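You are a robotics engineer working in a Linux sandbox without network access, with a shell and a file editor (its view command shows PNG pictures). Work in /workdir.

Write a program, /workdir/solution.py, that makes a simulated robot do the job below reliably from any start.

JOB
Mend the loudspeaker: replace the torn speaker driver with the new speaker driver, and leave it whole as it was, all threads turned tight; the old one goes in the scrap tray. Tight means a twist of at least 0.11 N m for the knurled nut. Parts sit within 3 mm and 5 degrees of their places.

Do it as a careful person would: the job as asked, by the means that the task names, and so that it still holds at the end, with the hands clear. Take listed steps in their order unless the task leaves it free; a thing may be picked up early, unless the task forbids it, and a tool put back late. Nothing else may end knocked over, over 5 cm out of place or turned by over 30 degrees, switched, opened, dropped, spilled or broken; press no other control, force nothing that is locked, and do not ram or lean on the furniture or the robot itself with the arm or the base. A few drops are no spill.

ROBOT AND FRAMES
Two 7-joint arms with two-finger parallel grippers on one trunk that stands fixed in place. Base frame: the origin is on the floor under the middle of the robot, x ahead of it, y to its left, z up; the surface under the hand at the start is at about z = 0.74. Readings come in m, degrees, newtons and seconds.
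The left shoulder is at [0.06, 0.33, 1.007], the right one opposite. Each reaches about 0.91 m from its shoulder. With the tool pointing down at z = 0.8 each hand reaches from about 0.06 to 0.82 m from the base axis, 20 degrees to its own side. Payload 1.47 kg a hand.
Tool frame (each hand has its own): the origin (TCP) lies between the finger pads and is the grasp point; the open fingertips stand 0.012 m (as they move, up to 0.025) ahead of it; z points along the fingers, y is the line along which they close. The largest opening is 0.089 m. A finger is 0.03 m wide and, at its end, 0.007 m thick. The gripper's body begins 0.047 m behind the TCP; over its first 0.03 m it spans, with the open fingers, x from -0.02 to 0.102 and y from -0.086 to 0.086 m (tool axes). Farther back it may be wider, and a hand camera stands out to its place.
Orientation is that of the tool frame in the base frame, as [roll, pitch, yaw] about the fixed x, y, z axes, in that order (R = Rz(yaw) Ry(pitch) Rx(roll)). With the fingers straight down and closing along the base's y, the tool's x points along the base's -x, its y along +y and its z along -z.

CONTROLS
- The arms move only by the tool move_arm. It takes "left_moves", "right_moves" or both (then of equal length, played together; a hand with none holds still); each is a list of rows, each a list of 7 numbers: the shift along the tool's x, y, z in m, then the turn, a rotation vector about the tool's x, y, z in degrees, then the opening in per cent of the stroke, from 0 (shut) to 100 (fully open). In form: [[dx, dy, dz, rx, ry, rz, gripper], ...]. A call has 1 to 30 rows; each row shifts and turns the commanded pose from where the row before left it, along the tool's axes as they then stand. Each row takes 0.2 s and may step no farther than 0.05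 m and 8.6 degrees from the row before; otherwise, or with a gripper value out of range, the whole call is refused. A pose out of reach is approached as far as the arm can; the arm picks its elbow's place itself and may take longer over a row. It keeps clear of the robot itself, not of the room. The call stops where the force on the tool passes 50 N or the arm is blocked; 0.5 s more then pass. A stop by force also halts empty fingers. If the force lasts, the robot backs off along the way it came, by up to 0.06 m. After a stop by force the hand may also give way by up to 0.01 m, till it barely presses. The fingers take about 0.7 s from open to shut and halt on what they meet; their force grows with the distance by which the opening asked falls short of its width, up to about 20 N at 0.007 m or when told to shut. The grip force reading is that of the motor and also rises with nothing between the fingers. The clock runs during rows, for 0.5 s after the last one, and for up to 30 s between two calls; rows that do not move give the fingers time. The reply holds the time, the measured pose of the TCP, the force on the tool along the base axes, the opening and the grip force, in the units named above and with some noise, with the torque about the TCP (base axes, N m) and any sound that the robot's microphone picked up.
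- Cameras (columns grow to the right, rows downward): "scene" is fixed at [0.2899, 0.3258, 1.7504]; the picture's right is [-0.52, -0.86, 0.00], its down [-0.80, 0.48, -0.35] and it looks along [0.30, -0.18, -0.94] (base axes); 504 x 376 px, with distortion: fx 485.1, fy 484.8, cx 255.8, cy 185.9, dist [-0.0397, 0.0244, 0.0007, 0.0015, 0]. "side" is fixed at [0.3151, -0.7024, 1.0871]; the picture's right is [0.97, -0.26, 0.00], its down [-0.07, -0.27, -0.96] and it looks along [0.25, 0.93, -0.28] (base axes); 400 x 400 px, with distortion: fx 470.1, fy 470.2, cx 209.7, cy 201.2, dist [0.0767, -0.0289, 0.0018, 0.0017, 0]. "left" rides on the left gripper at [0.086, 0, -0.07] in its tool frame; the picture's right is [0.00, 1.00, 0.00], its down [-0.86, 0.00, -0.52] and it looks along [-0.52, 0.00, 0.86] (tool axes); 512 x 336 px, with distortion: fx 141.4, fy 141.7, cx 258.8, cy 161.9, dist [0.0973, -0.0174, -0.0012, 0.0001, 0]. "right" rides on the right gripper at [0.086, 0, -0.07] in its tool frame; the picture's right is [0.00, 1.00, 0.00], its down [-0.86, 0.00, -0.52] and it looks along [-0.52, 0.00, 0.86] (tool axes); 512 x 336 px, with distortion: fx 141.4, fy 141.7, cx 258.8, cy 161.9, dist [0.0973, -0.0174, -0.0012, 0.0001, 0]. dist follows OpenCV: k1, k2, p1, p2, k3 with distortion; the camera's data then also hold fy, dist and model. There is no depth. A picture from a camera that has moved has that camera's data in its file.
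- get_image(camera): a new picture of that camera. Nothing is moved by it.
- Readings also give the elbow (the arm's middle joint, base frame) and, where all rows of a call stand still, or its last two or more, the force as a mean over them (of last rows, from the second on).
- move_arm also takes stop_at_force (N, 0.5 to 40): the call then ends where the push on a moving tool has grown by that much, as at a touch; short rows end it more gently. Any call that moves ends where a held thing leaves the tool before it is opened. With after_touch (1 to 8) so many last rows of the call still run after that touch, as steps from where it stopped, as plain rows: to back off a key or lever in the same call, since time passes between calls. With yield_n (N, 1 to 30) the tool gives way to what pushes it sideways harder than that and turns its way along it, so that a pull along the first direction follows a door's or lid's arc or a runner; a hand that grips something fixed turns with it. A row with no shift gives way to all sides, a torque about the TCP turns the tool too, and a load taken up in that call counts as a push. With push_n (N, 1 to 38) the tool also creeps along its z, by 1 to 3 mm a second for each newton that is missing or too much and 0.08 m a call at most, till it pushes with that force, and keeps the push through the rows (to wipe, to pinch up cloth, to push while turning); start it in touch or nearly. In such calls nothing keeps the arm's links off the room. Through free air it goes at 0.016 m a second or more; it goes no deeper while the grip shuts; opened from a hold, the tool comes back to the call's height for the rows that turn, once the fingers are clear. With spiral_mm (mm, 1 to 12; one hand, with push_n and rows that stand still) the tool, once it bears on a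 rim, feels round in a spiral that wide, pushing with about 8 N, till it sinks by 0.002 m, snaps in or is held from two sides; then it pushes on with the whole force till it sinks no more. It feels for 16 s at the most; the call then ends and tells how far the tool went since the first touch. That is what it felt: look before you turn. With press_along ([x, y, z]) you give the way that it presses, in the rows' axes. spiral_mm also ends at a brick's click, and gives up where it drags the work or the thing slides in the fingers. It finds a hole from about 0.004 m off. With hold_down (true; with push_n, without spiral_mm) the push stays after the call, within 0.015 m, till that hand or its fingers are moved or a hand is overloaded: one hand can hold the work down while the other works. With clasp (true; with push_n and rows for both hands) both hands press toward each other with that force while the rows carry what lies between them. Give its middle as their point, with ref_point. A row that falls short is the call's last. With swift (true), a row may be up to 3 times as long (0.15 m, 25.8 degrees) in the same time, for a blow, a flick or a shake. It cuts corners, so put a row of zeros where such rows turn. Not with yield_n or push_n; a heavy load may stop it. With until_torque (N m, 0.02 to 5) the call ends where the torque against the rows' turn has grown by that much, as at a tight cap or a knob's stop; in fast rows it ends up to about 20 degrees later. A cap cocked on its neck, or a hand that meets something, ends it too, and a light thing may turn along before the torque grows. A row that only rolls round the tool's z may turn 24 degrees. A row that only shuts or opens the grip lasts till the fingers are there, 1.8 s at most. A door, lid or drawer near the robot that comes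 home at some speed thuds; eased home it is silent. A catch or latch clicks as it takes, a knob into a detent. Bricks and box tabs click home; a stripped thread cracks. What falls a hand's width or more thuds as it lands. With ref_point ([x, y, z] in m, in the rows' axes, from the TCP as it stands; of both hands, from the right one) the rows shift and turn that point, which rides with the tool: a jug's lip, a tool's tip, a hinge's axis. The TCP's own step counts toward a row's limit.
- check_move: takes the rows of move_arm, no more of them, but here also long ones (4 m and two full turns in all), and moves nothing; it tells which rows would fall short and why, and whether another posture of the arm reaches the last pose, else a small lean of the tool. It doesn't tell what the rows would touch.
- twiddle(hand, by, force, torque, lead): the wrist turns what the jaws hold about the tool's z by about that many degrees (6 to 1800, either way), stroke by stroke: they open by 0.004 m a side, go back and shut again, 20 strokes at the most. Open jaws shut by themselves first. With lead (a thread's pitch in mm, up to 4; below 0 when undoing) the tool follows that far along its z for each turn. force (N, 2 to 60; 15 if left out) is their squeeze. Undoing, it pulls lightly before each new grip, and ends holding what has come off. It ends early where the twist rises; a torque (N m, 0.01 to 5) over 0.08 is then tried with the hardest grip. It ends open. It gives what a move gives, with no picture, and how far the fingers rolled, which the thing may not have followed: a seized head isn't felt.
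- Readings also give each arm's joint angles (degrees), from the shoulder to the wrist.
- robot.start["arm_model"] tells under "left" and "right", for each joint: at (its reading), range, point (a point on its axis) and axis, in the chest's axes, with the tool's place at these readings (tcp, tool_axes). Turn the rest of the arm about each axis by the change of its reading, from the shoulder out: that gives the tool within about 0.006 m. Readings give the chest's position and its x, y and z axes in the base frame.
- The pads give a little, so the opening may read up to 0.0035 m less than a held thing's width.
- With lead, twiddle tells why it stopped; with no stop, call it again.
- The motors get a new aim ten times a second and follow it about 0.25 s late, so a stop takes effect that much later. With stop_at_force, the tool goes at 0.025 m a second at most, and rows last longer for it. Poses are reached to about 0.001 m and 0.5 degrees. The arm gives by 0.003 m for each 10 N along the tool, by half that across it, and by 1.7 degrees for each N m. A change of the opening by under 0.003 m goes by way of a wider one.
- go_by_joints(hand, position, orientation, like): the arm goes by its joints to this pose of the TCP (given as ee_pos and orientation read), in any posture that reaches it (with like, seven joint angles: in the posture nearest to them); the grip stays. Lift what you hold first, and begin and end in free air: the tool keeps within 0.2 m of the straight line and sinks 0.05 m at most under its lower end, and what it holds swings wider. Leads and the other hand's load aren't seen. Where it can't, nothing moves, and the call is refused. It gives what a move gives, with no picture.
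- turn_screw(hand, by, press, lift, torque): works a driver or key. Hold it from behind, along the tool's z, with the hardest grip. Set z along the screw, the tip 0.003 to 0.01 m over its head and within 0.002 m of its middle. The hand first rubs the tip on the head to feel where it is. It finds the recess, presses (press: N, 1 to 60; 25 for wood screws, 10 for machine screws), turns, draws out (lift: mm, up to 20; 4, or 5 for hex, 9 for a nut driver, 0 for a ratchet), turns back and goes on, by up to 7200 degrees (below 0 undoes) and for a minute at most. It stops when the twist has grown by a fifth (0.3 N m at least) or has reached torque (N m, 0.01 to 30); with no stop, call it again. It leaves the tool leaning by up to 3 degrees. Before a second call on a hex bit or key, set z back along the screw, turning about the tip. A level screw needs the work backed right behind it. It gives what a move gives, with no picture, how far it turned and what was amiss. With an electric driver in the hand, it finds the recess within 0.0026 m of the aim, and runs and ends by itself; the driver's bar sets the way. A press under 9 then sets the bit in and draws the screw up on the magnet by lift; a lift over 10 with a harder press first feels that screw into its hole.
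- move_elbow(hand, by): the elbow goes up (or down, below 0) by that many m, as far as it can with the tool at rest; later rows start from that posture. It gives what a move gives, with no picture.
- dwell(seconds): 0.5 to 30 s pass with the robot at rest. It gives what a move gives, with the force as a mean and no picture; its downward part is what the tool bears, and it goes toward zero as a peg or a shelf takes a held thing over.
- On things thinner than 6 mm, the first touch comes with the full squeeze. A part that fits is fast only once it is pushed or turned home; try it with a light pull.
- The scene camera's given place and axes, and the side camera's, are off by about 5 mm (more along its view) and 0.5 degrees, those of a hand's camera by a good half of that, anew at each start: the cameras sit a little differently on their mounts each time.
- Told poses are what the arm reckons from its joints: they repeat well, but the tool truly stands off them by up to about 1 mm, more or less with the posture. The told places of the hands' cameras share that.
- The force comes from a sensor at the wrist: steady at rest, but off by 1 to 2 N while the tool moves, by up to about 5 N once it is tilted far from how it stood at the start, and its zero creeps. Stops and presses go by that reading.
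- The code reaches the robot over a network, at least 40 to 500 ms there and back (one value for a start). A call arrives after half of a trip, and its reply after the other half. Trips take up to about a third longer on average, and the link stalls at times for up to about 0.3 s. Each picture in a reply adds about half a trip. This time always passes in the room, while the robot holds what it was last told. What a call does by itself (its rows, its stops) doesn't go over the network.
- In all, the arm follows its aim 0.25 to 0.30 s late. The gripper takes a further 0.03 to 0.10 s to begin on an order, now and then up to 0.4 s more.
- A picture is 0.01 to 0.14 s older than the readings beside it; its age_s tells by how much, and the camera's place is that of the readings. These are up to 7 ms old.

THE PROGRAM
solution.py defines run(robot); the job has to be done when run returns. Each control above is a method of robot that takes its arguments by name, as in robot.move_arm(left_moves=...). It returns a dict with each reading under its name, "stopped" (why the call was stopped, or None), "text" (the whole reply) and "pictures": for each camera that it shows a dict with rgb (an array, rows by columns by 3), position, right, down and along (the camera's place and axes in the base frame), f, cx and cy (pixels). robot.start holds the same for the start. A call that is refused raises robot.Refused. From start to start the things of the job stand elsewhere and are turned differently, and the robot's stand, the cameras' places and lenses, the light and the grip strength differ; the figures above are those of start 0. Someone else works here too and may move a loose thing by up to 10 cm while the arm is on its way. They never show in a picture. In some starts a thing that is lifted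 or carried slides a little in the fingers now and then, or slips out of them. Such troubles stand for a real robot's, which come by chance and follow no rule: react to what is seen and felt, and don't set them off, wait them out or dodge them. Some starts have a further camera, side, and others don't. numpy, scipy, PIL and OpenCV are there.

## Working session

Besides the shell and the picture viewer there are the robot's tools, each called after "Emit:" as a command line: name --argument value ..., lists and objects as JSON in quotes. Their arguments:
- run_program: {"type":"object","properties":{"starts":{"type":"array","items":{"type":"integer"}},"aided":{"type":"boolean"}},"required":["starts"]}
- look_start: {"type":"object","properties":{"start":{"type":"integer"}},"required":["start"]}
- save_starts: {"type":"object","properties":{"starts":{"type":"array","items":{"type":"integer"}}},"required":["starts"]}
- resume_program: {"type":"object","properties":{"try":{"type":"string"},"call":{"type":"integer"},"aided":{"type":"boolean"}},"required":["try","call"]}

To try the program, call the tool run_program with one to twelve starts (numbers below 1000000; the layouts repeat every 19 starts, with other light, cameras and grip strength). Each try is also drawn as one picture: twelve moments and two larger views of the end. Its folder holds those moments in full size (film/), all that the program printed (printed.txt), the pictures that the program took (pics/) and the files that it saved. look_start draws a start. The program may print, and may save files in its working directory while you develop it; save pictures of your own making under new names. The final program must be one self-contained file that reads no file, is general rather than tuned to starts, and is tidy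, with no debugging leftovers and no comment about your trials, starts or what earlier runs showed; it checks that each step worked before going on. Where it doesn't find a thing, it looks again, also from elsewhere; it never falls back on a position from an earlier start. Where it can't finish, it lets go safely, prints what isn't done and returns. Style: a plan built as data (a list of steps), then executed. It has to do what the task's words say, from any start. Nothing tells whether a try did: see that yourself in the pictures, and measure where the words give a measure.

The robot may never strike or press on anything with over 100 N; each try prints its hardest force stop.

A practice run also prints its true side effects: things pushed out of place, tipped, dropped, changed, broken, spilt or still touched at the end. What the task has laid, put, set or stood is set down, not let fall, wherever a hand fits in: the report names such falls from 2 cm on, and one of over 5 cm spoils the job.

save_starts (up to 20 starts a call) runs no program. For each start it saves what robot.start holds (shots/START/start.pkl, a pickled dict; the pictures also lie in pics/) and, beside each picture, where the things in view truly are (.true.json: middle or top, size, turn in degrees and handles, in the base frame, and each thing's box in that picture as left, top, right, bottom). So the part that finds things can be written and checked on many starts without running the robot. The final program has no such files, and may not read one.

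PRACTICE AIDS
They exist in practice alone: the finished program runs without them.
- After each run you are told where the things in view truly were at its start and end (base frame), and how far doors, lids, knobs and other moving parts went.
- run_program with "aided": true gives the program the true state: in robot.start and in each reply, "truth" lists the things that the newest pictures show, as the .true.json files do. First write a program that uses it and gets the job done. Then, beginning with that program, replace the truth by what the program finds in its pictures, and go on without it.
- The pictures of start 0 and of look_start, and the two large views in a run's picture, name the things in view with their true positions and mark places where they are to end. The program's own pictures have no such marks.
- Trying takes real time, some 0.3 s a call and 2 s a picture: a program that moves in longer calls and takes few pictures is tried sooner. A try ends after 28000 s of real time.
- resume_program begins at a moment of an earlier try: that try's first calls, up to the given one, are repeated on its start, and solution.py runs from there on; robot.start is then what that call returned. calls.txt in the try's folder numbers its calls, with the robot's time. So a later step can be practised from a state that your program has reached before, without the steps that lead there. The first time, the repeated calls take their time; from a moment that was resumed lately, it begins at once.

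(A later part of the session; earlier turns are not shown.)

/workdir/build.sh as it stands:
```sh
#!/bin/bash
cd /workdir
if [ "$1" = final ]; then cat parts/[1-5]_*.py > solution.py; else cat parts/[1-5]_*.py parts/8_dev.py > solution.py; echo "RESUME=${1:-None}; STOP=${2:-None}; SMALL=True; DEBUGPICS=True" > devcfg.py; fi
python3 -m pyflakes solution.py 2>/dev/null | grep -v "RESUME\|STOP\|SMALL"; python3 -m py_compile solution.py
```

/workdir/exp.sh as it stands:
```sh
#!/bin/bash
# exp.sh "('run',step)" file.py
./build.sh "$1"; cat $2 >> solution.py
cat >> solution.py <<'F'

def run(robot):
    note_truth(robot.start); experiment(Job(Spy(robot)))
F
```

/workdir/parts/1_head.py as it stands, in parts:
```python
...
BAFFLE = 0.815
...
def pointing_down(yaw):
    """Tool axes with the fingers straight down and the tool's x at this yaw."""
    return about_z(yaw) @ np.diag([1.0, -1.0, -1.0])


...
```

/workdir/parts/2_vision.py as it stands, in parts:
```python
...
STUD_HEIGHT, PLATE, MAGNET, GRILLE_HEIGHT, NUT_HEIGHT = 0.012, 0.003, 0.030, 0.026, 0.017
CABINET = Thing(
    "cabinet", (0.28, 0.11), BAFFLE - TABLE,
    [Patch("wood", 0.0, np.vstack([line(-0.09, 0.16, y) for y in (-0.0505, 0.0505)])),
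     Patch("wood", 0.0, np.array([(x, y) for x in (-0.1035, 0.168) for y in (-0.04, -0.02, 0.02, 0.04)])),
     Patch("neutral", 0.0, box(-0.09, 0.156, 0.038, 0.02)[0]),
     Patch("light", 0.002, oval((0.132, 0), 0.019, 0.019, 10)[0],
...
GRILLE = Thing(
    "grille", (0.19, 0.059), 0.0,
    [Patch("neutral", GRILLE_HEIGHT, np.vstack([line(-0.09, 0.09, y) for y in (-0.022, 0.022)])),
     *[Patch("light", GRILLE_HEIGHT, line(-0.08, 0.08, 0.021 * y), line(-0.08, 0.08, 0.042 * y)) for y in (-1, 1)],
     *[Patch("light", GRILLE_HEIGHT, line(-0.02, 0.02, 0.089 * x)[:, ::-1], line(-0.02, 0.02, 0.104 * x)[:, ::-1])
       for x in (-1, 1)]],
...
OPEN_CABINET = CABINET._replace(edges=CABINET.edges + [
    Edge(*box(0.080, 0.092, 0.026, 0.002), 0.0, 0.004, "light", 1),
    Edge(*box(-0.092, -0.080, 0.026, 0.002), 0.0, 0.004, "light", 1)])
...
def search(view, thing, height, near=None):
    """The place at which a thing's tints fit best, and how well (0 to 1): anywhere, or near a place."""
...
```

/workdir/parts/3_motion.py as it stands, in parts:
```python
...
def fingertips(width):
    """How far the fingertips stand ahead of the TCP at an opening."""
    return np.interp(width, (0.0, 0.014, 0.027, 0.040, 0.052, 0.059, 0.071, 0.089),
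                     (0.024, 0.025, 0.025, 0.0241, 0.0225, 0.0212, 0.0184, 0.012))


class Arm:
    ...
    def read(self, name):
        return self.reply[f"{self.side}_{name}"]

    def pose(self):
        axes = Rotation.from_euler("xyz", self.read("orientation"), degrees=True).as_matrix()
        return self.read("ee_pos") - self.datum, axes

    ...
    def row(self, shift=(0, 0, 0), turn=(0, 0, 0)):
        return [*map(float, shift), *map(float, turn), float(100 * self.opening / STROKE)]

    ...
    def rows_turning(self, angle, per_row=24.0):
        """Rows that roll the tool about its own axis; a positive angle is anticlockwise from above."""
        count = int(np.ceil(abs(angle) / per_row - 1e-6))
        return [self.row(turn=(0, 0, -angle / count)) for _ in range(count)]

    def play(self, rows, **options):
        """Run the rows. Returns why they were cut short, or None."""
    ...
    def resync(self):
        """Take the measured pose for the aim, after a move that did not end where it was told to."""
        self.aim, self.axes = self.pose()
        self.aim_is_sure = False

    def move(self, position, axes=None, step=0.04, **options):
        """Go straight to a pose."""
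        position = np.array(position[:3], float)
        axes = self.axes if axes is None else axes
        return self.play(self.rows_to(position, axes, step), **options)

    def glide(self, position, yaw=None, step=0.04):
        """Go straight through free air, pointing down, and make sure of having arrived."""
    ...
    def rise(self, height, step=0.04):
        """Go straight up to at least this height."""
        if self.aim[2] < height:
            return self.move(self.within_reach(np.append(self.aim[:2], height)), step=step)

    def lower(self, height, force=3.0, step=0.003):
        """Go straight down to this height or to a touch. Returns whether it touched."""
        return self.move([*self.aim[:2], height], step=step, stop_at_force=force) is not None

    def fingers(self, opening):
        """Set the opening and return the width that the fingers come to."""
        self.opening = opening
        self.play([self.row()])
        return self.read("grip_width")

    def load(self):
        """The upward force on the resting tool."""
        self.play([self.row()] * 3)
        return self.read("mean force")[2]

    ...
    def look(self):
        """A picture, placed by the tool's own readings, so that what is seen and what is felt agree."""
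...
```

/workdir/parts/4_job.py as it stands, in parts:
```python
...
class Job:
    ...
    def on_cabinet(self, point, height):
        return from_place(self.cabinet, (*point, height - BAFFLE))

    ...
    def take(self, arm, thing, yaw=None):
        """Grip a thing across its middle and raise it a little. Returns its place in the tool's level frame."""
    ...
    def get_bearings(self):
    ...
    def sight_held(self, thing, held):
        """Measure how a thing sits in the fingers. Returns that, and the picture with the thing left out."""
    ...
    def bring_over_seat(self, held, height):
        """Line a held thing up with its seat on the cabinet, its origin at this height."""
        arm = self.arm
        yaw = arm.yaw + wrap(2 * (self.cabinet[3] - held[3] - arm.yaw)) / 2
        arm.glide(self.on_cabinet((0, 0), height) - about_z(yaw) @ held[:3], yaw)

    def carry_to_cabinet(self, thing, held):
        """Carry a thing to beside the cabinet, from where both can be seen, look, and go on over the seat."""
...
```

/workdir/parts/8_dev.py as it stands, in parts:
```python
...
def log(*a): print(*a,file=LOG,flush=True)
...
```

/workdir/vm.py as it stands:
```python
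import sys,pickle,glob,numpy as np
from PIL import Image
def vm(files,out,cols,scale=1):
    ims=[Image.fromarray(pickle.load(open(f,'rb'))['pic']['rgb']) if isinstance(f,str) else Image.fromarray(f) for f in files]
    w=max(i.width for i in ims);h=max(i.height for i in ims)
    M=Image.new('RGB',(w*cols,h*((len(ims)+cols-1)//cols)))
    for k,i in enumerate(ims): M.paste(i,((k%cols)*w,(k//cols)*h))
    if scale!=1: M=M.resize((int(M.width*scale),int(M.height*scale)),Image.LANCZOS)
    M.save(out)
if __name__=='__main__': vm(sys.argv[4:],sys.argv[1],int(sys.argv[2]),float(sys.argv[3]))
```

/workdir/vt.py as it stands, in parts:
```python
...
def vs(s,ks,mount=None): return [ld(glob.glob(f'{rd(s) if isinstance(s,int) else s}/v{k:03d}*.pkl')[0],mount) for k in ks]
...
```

```bash
cd /workdir; sed -n '473,481p' runs/029_start31/log.txt | cut -c1-420; ls runs/029_start31/film; python3 -c "
from vt import *
v=vs('runs/029_start31',[36,37,42]); w=vs('runs/029_start33',[24])
a=np.hstack([v[0].raw,v[1].raw]); b=np.hstack([cv2.resize(v[2].raw,(512,336)),w[0].raw])
cv2.imwrite('my/a.png',cv2.resize(np.vstack([a,b]),None,fx=1.6,fy=1.6,interpolation=cv2.INTER_CUBIC)[...,::-1])"
```

```text
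397 744.1 l glide<fit_nut<action  [0.5701, 0.1827, 0.868] [-180.0, 0.1, -10.7] F [-0.1, 0.5, 0.1] T 0.0 w 0.0136 28.3  
398 746.2 l lower<fit_nut<action {'stop_at_force': 2.0} [0.571, 0.1825, 0.8589] [-180.0, 0.1, -10.7] F [-0.1, 0.5, 0.3] T 0.0 w 0.0136 28.2  row 7 TOUCH 
399 749.0 l fit_nut<action<carry_out {'push_n': 3} [0.5709, 0.1836, 0.8527] [-179.9, 0.1, -10.7] F [-0.64, 1.13, 1.83] T 0.0 w 0.0128 28.0  row 3 it sank and bears again, or is held from two sides ['the left tool went since the first touch: [-0.0012, 0.0017, -0.0092]']
400 750.1 l fit_nut<action<carry_out  [0.5712, 0.1837, 0.8526] [-180.0, 0.1, -10.7] F [-0.6, 1.5, 1.7] T 0.0 w 0.0128 27.9  
401 752.3 l turn_nut<fit_nut<action  [0.5713, 0.183, 0.8521] [-179.8, -0.2, -160.0] F [0.4, 0.4, 0.0] T 0.0 w 0.0128 28.7  
402 753.7 l load<nut_is_caught<fit_nut  [0.5713, 0.183, 0.8521] [-179.8, -0.2, -159.8] F [0.25, 0.3, -0.03] T -0.01 w 0.0128 27.8  
403 754.7 l nut_is_caught<fit_nut<action  [0.5712, 0.1831, 0.8543] [-179.8, -0.2, -159.8] F [-0.1, 0.3, -0.5] T -0.01 w 0.0128 28.2  
404 756.2 l load<nut_is_caught<fit_nut  [0.5712, 0.1832, 0.8541] [-179.8, -0.2, -159.8] F [-0.07, 0.3, -0.27] T 0.0 w 0.0128 28.0  
405 758.0 l rise<fit_nut<action  [0.5711, 0.1834, 0.8686] [-179.8, -0.1, -159.8] F [-0.1, 0.6, 0.1] T -0.01 w 0.0128 28.4  
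00_0s.png
01_36s.png
02_71s.png
03_107s.png
04_151s.png
05_221s.png
06_351s.png
07_486s.png
08_630s.png
09_739s.png
10_834s.png
11_860s.png
```

View /workdir/my/a.png

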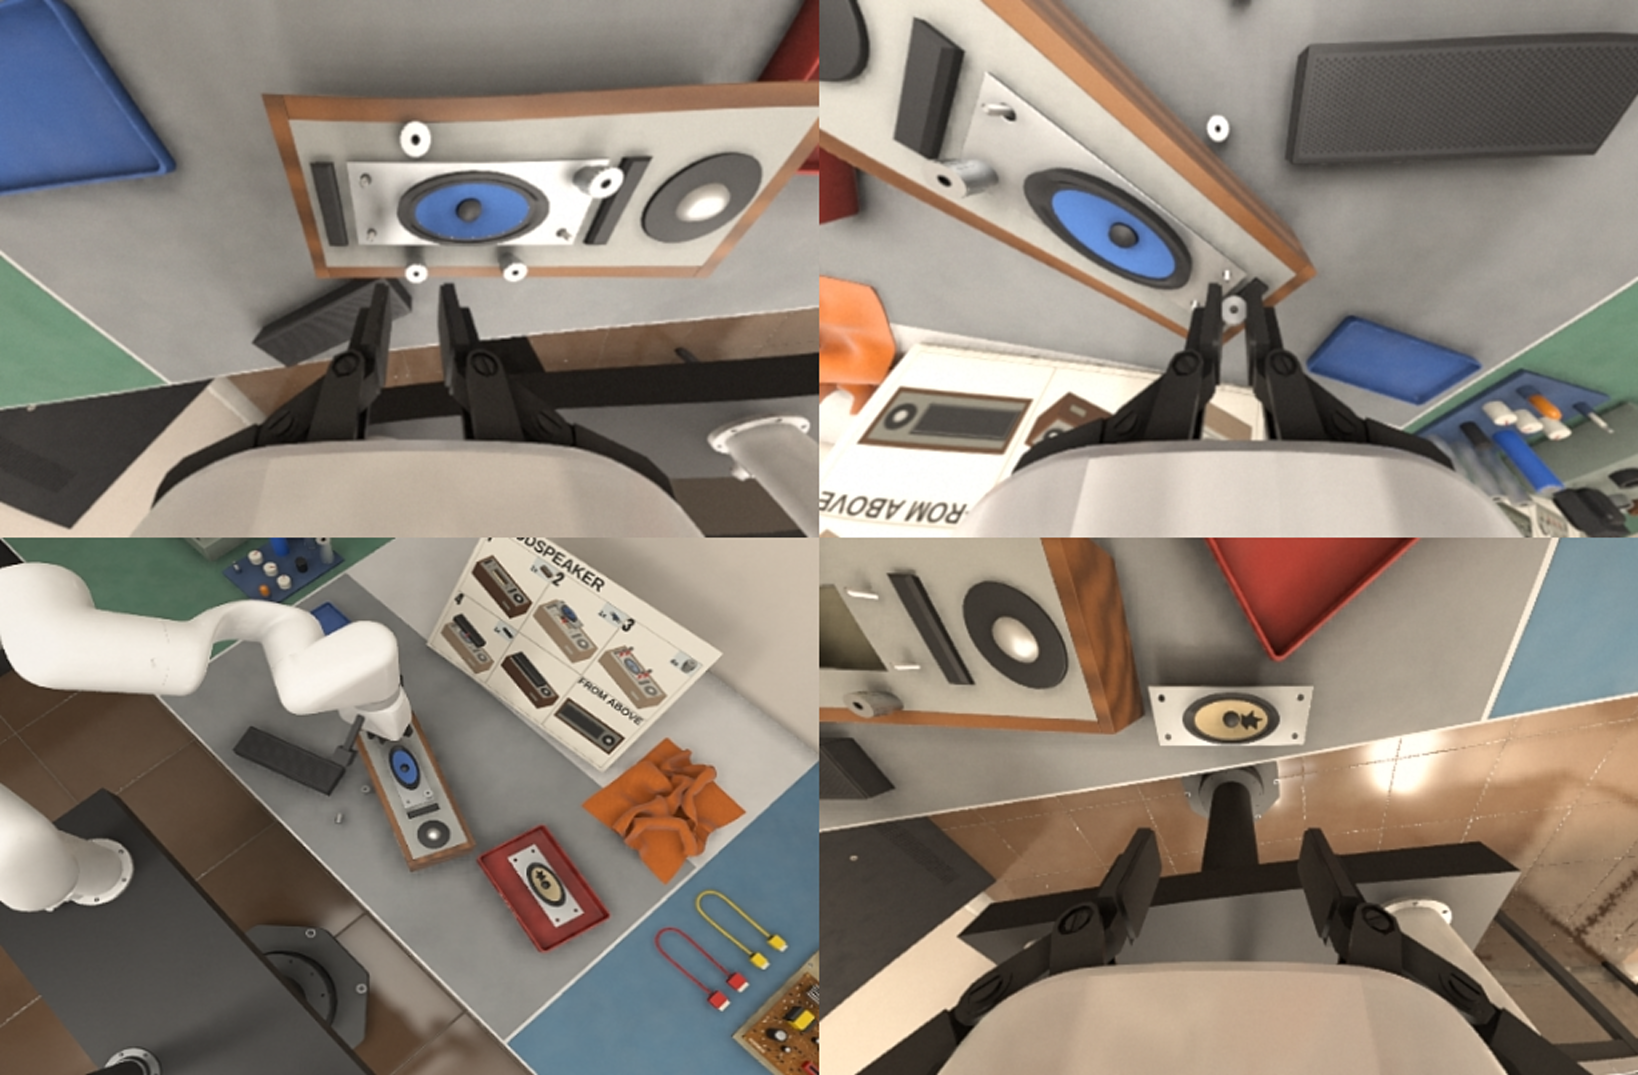

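```bash
cd /workdir; cat > e1.py <<'F'
def experiment(job):
    arm=job.arm; arm.opening=0.0
    arm.play([arm.row()]); arm.resync()
    def show(tag):
        arm.look(); print(tag,arm.pose()[0],[(t['centre'],t['yaw'],t['tilt']) for k,v in TRUTH.items() if 'nut' in k or 'cabinet' in k for t in v])
    show('after spiral')
    arm.move(arm.aim - (0, 0, 0.001), pointing_down(arm.yaw))
    for k in range(6):
        arm.play(arm.rows_turning(-24)); show(f'turn {k} {arm.read("contact_force")} {arm.read("ft_torque")}')
F
./exp.sh "('029_start31',11)" e1.py
```

```text
(no output)
```

Emit:
resume_program --try "029_start31" --call 399 --aided true

```text
start 31: the program ran to its end; ended at 768 s after 22 calls; force stops 0; side effects: speaker nut is still touched; picture: runs/030_start31/film.png
truly, at the start (base frame, m): loudspeaker cabinet middle [0.57, 0.087, 0.783], turned -100.0 degrees; new speaker driver middle [0.483, 0.42, 0.761], turned -38.0 degrees; speaker grille middle [0.576, 0.118, 0.828], turned -100.0 degrees; speaker scrap top [0.585, -0.19, 0.744], turned -103.0 degrees; scrap tray middle [0.585, -0.19, 0.754], turned -103.0 degrees
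truly, at the end (base frame, m): loudspeaker cabinet middle [0.55, 0.084, 0.783], turned -112.0 degrees; new speaker driver middle [0.562, 0.114, 0.806], turned -112.0 degrees; knurled nut middle [0.575, 0.185, 0.829], turned 128.0 degrees; knurled nut middle [0.498, 0.145, 0.748], turned -141.0 degrees; knurled nut middle [0.428, 0.133, 0.746], turned -49.0 degrees; knurled nut middle [0.554, 0.05, 0.826], turned -80.0 degrees; speaker grille middle [0.44, 0.28, 0.753], turned 110.0 degrees; torn speaker driver middle [0.587, -0.19, 0.765], turned 77.0 degrees; speaker scrap top [0.585, -0.19, 0.744], turned -103.0 degrees; spares tray middle [0.675, 0.431, 0.747], turned -92.0 degrees; loudspeaker leaflet middle [0.907, 0.113, 0.873], turned -86.0 degrees; scrap tray middle [0.585, -0.19, 0.754], turned -103.0 degrees; pilot bulb middle [0.65, 0.61, 0.765], turned -90.0 degrees
after spiral [0.5712 0.1834 0.852 ] [([0.55, 0.084, 0.783], -112.0, 0), ([0.566, 0.184, 0.83], -88.0, 55), ([0.428, 0.133, 0.746], -49.0, 90), ([0.554, 0.05, 0.826], -80.0, 0)]
turn 0 [0.1, 0.1, 0.0] [0.0, 0.04, 0.0] [0.5716 0.1835 0.851 ] [([0.55, 0.084, 0.783], -112.0, 0), ([0.567, 0.186, 0.829], -112.0, 55), ([0.428, 0.133, 0.746], -49.0, 90), ([0.554, 0.05, 0.826], -80.0, 0)]
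turn 1 [-0.4, 0.2, -0.3] [-0.03, -0.03, 0.0] [0.5716 0.1832 0.8512] [([0.55, 0.084, 0.783], -112.0, 0), ([0.569, 0.187, 0.829], -136.0, 55), ([0.428, 0.133, 0.746], -49.0, 90), ([0.554, 0.05, 0.826], -80.0, 0)]
turn 2 [0.1, 0.8, 0.3] [-0.08, 0.03, 0.0] [0.5709 0.1834 0.8505] [([0.55, 0.084, 0.783], -112.0, 0), ([0.57, 0.188, 0.829], -160.0, 55), ([0.428, 0.133, 0.746], -49.0, 90)]
turn 3 [-0.2, 0.1, -0.2] [0.0, 0.0, 0.0] [0.5717 0.1835 0.8509] [([0.55, 0.084, 0.783], -112.0, 0), ([0.573, 0.188, 0.829], 176.0, 55), ([0.428, 0.133, 0.746], -49.0, 90)]
turn 4 [-0.1, 0.0, -0.3] [0.01, 0.01, 0.0] [0.5714 0.1833 0.8509] [([0.55, 0.084, 0.783], -112.0, 0), ([0.574, 0.187, 0.829], 152.0, 55), ([0.498, 0.145, 0.748], -141.0, 0), ([0.428, 0.133, 0.746], -49.0, 90), ([0.554, 0.05, 0.826], -80.0, 0)]
turn 5 [0.0, 0.0, -0.2] [0.01, 0.03, 0.0] [0.5714 0.1831 0.8512] [([0.55, 0.084, 0.783], -112.0, 0), ([0.575, 0.185, 0.829], 128.0, 55), ([0.498, 0.145, 0.748], -141.0, 0), ([0.428, 0.133, 0.746], -49.0, 90), ([0.554, 0.05, 0.826], -80.0, 0)]
```

```bash
cd /workdir; cat > e1.py <<'F'
def experiment(job):
    arm=job.arm; arm.opening=0.0
    def show(tag):
        arm.look(); print(tag,arm.pose()[0],[(t['centre'],t['yaw'],t['tilt']) for k,v in TRUTH.items() if 'nut' in k or 'cabinet' in k for t in v])
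    arm.play([arm.row()]); arm.resync()
    show('touch')
    for k in range(3):
        arm.play([arm.row()]*3,push_n=3); show(f'push {arm.read("contact_force")}')
    arm.play([arm.row()] * 3, push_n=3, spiral_mm=2)
    show('spiral '+arm.reply['text'][-300:])
F
./exp.sh "('029_start31',11)" e1.py
```

```text
(no output)
```

Emit:
resume_program --try "029_start31" --call 398 --aided true

```text
start 31: the program ran to its end; ended at 776 s after 15 calls; force stops 0; side effects: speaker nut is still touched; picture: runs/031_start31/film.png
truly, at the start (base frame, m): loudspeaker cabinet middle [0.57, 0.087, 0.783], turned -100.0 degrees; new speaker driver middle [0.483, 0.42, 0.761], turned -38.0 degrees; speaker grille middle [0.576, 0.118, 0.828], turned -100.0 degrees; speaker scrap top [0.585, -0.19, 0.744], turned -103.0 degrees; scrap tray middle [0.585, -0.19, 0.754], turned -103.0 degrees
truly, at the end (base frame, m): loudspeaker cabinet middle [0.569, 0.088, 0.783], turned -100.0 degrees; new speaker driver middle [0.574, 0.12, 0.806], turned -100.0 degrees; knurled nut middle [0.568, 0.183, 0.831], turned -79.0 degrees; knurled nut middle [0.618, 0.145, 0.823], turned -91.0 degrees; knurled nut middle [0.53, 0.094, 0.823], turned -80.0 degrees; knurled nut middle [0.58, 0.055, 0.826], turned -79.0 degrees; speaker grille middle [0.44, 0.28, 0.753], turned 110.0 degrees; torn speaker driver middle [0.587, -0.19, 0.765], turned 77.0 degrees; speaker scrap top [0.585, -0.19, 0.744], turned -103.0 degrees; spares tray middle [0.675, 0.431, 0.747], turned -92.0 degrees; loudspeaker leaflet middle [0.907, 0.113, 0.873], turned -86.0 degrees; scrap tray middle [0.585, -0.19, 0.754], turned -103.0 degrees; pilot bulb middle [0.65, 0.61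, 0.765], turned -90.0 degrees
touch [0.5709 0.1824 0.8578] [([0.57, 0.088, 0.783], -101.0, 0), ([0.571, 0.182, 0.834], -88.0, 0), ([0.62, 0.144, 0.823], -91.0, 0), ([0.532, 0.094, 0.823], -81.0, 0), ([0.581, 0.055, 0.826], -80.0, 0)]
push [-2.0, 1.6, 4.7] [0.5707 0.1831 0.854 ] [([0.57, 0.088, 0.783], -101.0, 0), ([0.57, 0.183, 0.831], -75.0, 0), ([0.62, 0.144, 0.823], -91.0, 0), ([0.531, 0.094, 0.823], -81.0, 0), ([0.581, 0.055, 0.826], -80.0, 0)]
push [-4.0, 4.4, 5.1] [0.5706 0.183  0.8539] [([0.57, 0.088, 0.783], -101.0, 0), ([0.57, 0.183, 0.831], -76.0, 0), ([0.62, 0.144, 0.823], -91.0, 0), ([0.531, 0.094, 0.823], -81.0, 0), ([0.581, 0.055, 0.826], -80.0, 0)]
push [-3.0, 4.1, 3.4] [0.5707 0.183  0.8539] [([0.57, 0.088, 0.783], -101.0, 0), ([0.57, 0.183, 0.831], -77.0, 0), ([0.62, 0.144, 0.823], -91.0, 0), ([0.531, 0.094, 0.823], -81.0, 0), ([0.581, 0.055, 0.826], -80.0, 0)]
spiral 130.7, 0.7, 85.9, -50.1]
right_elbow: [-0.0228, -0.2261, 1.2731]
left joints allow a turn about the tool's z of: [190.0, -180.0]
the left tool went since the first touch: [-0.0035, 0.0006, -0.0002]
chest position: [-0.0001, 0.0, 1.0071]
chest axes: [[1.0, 0.0, 0.0], [0.0, 1.0, 0.0], [0.0, 0.0, 1.0]] [0.5671 0.1842 0.8535] [([0.569, 0.088, 0.783], -100.0, 0), ([0.568, 0.183, 0.831], -79.0, 0), ([0.618, 0.145, 0.823], -91.0, 0), ([0.53, 0.094, 0.823], -80.0, 0), ([0.58, 0.055, 0.826], -79.0, 0)]
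```

```bash
cd /workdir; cat > t13.py <<'F'
import re,glob,sys
for f in sorted(glob.glob(f'runs/{sys.argv[1]}_start*/log.txt')):
    L=open(f).read().split('\n'); out=[]; cur=None
    for l in L:
        if l.startswith('====='): 
            cur=[] if re.search(r'put nut \d on',l) else None
            if cur is not None: out.append(cur)
        elif cur is not None:
            m=re.match(r'\d+ ([\d.]+) . (\S+) (\{.*?\})? ?\[([-\d.]+), ([-\d.]+), ([-\d.]+)\].* F \[(.*?)\] T (\S+) w (\S+) (\S+) +(.*)',l)
            if not m: 
                if '!!!' in l: cur.append(l)
                continue
            t,who,opt,x,y,z,F,T,w,g,rest=m.groups()
            if 'fingers<fit_nut' in who and float(w)<0.02: z0=float(z); cur.append(f'w{float(w)*1000:.1f}')
            if opt and "2.0" in opt: cur.append(f"low{(float(z)-z0)*1000:.1f}{'T' if 'TOUCH' in rest else ''}")
            if opt and 'push_n' in opt: cur.append(f"SP{(float(z)-z0)*1000:.1f}"+(re.search(r'\[([-\d., e]+)\]',rest).group(0) if 'went' in rest else ''))
            if who.startswith('turn_nut'): cur.append(f"turn{(float(z)-z0)*1000:.1f}")
    print(f[5:16],' | '.join(' '.join(c) for c in out))
F
python3 t13.py 029
```

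```text
029_start19 w14.1 low7.1T turn6.9 | w14.1 low7.2T turn7.0 | w14.1 low7.1T turn6.8 | w13.2 low7.2T turn7.0
029_start20 w13.6 low7.1T turn6.7 | w12.7 low11.1T SP6.9[-0.0007, 0.0009, -0.004] turn6.2 | w13.3 low6.9T turn6.5 | w13.9 low7.1T turn6.8
029_start21 w13.6 low7.3T turn6.9 | w13.6 low10.2T SP7.1[-0.0023, -0.0001, -0.0001] turn6.6 | w13.6 low7.2T turn6.7 | w12.8 low11.3T SP7.1[0.0001, 0.0013, -0.0042] turn6.7
029_start22 w14.1 low7.3T turn7.1 | w13.7 low6.6T turn6.4 | w13.2 low7.0T turn6.7 | w13.7 low6.9T turn6.7
029_start23 w14.0 low6.7T turn6.4 | w14.0 low7.2T turn6.9 | w14.0 low7.4T turn7.1 | w14.0 low7.0T turn6.7
029_start25 w13.9 low8.0T turn9.8 low7.3T turn7.1 | w12.8 low7.1T turn6.9 | w12.8 low6.9T turn6.7 | w13.3 low10.7T SP7.0[0.0, 0.0006, -0.0035] turn6.8
029_start26 
029_start28 w13.6 low8.7T turn9.8 low7.5T turn7.2 | w14.1 low11.3T SP7.3[-0.0011, 0.001, -0.0039] turn7.0 | w13.6 low7.4T turn7.1 | w14.1 low10.8T SP7.2[-0.0004, 0.001, -0.0037] turn6.7
029_start30 
029_start31 w13.2 low7.2T turn6.9 | w13.6 low10.9T SP4.7[-0.0012, 0.0017, -0.0092] turn4.1 low6.8T turn5.7 low7.3T turn6.2 low6.4T turn5.8 !!!!! Setback('the nut does not take the thread') | !!!!! Setback('the nut is not where it was put') | !!!!! Setback('the nut is not where it was put') | !!!!! Setback('the nut is not where it was put')
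029_start32 w13.9 low10.9T SP7.2[0.0, 0.0, 0.0] turn6.8 | w12.9 low7.4T turn7.1 | w13.9 low7.4T turn7.2 | w13.2 low10.5T SP7.0[0.0, 0.0, 0.0] turn6.8
029_start33 
```

```bash
cd /workdir; cat > e1.py <<'F'
def experiment(job):
    job.get_bearings(); arm=job.arm
    def snd(): return [l for l in arm.reply['text'].split('\n') if l.startswith('heard')]
    def tr():
        arm.look(); return [(t['centre'],t['yaw'],t['tilt']) for k,v in TRUTH.items() if 'grille' in k or 'cabinet' in k for t in v]
    job.places[GRILLE.name]=job.cabinet
    for off in ((0,0),(0.0015,0),(0,0.0015),(0.003,0.0),(0,0.003)):
        job.cabinet_look=CABINET
        held=job.take(arm,GRILLE); print('took',snd())
        arm.rise(0.87); job.cabinet_look=OPEN_CABINET
        held,_=job.sight_held(GRILLE,job.carry_to_cabinet(GRILLE,held))
        job.bring_over_seat(held+np.array([*off,0,0]),BAFFLE+0.028)
        seated=BAFFLE-held[2]
        arm.lower(seated-0.003,2.0,0.002); print(off,'touch',round(1000*(arm.pose()[0][2]-seated),1),snd())
        arm.fingers(0.075); print(' open',snd()); arm.rise(0.89); print(' ',tr())
        arm.fingers(0.044); top=BAFFLE+GRILLE_HEIGHT+fingertips(0.044)
        arm.glide(job.on_cabinet((0,0),top+0.012))
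        arm.lower(top-0.01,1.5,0.002); print('  top',round(1000*(arm.pose()[0][2]-top),1),snd())
        for f in (3,6,10,15):
            arm.play([arm.row()]*4,push_n=f); print('  push',f,round(1000*(arm.pose()[0][2]-top),1),arm.read('contact_force'),snd())
            if snd(): break
        arm.rise(0.89); print('  up',snd(),tr())
        job.places[GRILLE.name]=job.cabinet
F
./exp.sh None e1.py
```

```text
(no output)
```

Emit:
run_program --starts '[23]' --aided true

```text
start 23: the program ran to its end; ended at 279 s after 234 calls; force stops 0; side effects: none; picture: runs/032_start23/film.png
truly, at the start (base frame, m): loudspeaker cabinet middle [0.465, 0.17, 0.783], turned -112.0 degrees; new speaker driver middle [0.486, 0.511, 0.761], turned -107.0 degrees; speaker grille middle [0.477, 0.199, 0.828], turned -112.0 degrees; speaker scrap top [0.558, -0.128, 0.744], turned -84.0 degrees; spares tray middle [0.617, 0.431, 0.747], turned -84.0 degrees; scrap tray middle [0.558, -0.128, 0.754], turned -84.0 degrees; loudspeaker leaflet middle [0.824, 0.163, 0.873], turned -95.0 degrees
truly, at the end (base frame, m): loudspeaker cabinet middle [0.465, 0.17, 0.783], turned -112.0 degrees; new speaker driver middle [0.486, 0.511, 0.761], turned -107.0 degrees; knurled nut middle [0.485, 0.263, 0.826], turned -112.0 degrees; knurled nut middle [0.439, 0.148, 0.826], turned -112.0 degrees; speaker grille middle [0.489, 0.195, 0.838], turned -113.0 degrees; torn speaker driver middle [0.477, 0.199, 0.806], turned -112.0 degrees; speaker scrap top [0.558, -0.128, 0.744], turned -84.0 degrees; spares tray middle [0.617, 0.431, 0.747], turned -84.0 degrees; loudspeaker leaflet middle [0.824, 0.163, 0.873], turned -95.0 degrees; scrap tray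 middle [0.558, -0.128, 0.754], turned -84.0 degrees
took ['heard: pop']
(0, 0) touch 3.9 []
 open []
  [([0.465, 0.17, 0.783], -112.0, 0), ([0.477, 0.199, 0.829], -112.0, 0)]
  top 0.3 ['heard: snap']
  push 3 -0.3 [-0.8, 0.2, 3.6] []
  push 6 -0.3 [-0.2, 0.5, 5.1] []
  push 10 -0.4 [-2.3, 1.0, 9.3] []
  push 15 -1.1 [-3.0, 0.4, 13.6] []
  up [] [([0.465, 0.17, 0.783], -112.0, 0), ([0.477, 0.199, 0.828], -112.0, 0)]
took ['heard: pop']
(0.0015, 0) touch 3.5 []
 open []
  [([0.465, 0.17, 0.783], -112.0, 0), ([0.477, 0.2, 0.829], -112.0, 0)]
  top 0.9 []
  push 3 -0.1 [0.7, -0.4, 2.4] ['heard: snap']
  up [] [([0.465, 0.17, 0.783], -112.0, 0), ([0.477, 0.199, 0.828], -112.0, 0)]
took ['heard: pop']
(0, 0.0015) touch 18.3 []
 open []
  [([0.465, 0.17, 0.783], -112.0, 0), ([0.477, 0.199, 0.829], -112.0, 0)]
  top 0.4 ['heard: snap']
  push 3 0.0 [1.0, 0.2, 3.1] []
  push 6 -0.1 [-0.9, 0.9, 7.2] []
  push 10 -2.0 [-5.3, 1.2, 12.4] []
  push 15 -0.5 [-4.1, 2.0, 15.0] []
  up [] [([0.465, 0.17, 0.783], -112.0, 0), ([0.477, 0.199, 0.828], -112.0, 0)]
took ['heard: pop']
(0.003, 0.0) touch 4.2 []
 open []
  [([0.465, 0.17, 0.783], -112.0, 0), ([0.476, 0.196, 0.831], -112.0, 2)]
  top 3.4 []
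  push 3 3.1 [-0.5, 0.5, 3.7] []
  push 6 3.0 [-1.7, 0.9, 5.9] []
  push 10 2.8 [-2.6, 1.4, 11.0] []
  push 15 2.4 [-2.9, 0.2, 14.2] []
  up [] [([0.465, 0.17, 0.783], -112.0, 0), ([0.476, 0.196, 0.831], -113.0, 2)]
took []
(0, 0.003) touch 20.4 []
 open []
  [([0.465, 0.17, 0.783], -112.0, 0), ([0.486, 0.196, 0.838], -114.0, 21)]
  top 3.5 []
  push 3 3.2 [-0.8, 0.6, 3.7] []
  push 6 2.9 [-1.6, 0.9, 5.9] []
  push 10 2.6 [0.8, -0.9, 7.9] []
  push 15 2.1 [-3.2, 1.4, 16.7] []
  up [] [([0.465, 0.17, 0.783], -112.0, 0), ([0.489, 0.195, 0.838], -113.0, 21)]
```

```bash
cd /workdir; ls runs | awk -F_ '{print $1}' | uniq -c | awk '$1>2{printf "%s:%s ",$2,$1}'; echo; cat > t14.py <<'F'
import pickle,glob,sys,numpy as np
for r in sorted(sum((glob.glob(f'runs/{a}_start*') for a in sys.argv[1:]),[])):
    last={}; out=[]
    for f in sorted(glob.glob(r+'/v*.pkl')):
        d=pickle.load(open(f,'rb'))
        if d['side']=='scene' and len(last)>3: continue
        for k,v in d['truth'].items():
            if 'nut' in k or 'centre' not in v[0]: continue
            c=np.array(v[0]['centre'])
            if k in last and np.linalg.norm(c-last[k])>0.008 and abs(c[2]-last[k][2])<0.003 and c[2]<0.8: out.append(f"{f[-14:-4]} {k} {np.round(c-last[k],3)}")
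            last[k]=c
    print(r,out)
F
python3 t14.py 029 028 027 026 025 2>&1 | cut -c1-300
```

```text
014:10 015:9 019:10 020:4 024:3 029:12 
runs/026_start27 []
runs/027_start27 []
runs/028_start27 []
runs/029_start19 []
runs/029_start20 ['/v047_left speaker grille [-0.057  0.057  0.   ]']
runs/029_start21 []
runs/029_start22 []
runs/029_start23 ['/v027_left new speaker driver [-0.008  0.054  0.001]']
runs/029_start25 []
runs/029_start26 []
runs/029_start28 ['/v048_left speaker grille [-0.041 -0.079  0.   ]']
runs/029_start30 []
runs/029_start31 ['/v037_left loudspeaker cabinet [-0.02  -0.004  0.   ]']
runs/029_start32 []
runs/029_start33 []
```

```bash
cd /workdir; grep PIC runs/029_start31/log.txt | sed -n '43,48p' | grep -o "^[0-9]* PIC [0-9]* [a-z]*\|nut:[^ ]*" | paste -s | sed 's/\t\([0-9]* PIC\)/\n\1/g'; python3 -c "
from vt import *
v=vs('runs/029_start31',[43,44])
cv2.imwrite('my/a.png',cv2.resize(np.vstack([v[0].raw[:240],v[1].raw[:240]]),None,fx=3,fy=3,interpolation=cv2.INTER_CUBIC)[...,::-1])"
```

```text
456 PIC 43 left	nut:[([0.542,0.158,0.822],-95.0,77),([0.498,0.145,0.748],-141.0,0),([0.428,0.133,0.746],-49.0,90),([0.554,0.05,0.826],-80.0,0)]
460 PIC 44 left	nut:[([0.542,0.158,0.822],-95.0,77),([0.498,0.145,0.748],-141.0,0),([0.428,0.133,0.746],-49.0,90),([0.554,0.05,0.826],-80.0,0)]
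462 PIC 45 left	nut:[([0.542,0.158,0.822],-95.0,77),([0.498,0.145,0.748],-141.0,0),([0.428,0.133,0.746],-49.0,90),([0.554,0.05,0.826],-80.0,0)]
463 PIC 46 scene	nut:[([0.542,0.158,0.822],-95.0,77),([0.498,0.145,0.748],-141.0,0),([0.428,0.133,0.746],-49.0,90),([0.554,0.05,0.826],-80.0,0)]
468 PIC 47 left	nut:[([0.542,0.158,0.822],-95.0,77),([0.498,0.145,0.748],-141.0,0),([0.428,0.133,0.746],-49.0,90),([0.554,0.05,0.826],-80.0,0)]
472 PIC 48 left	nut:[([0.542,0.158,0.822],-95.0,77),([0.498,0.145,0.748],-141.0,0),([0.428,0.133,0.746],-49.0,90),([0.554,0.05,0.826],-80.0,0)]
```

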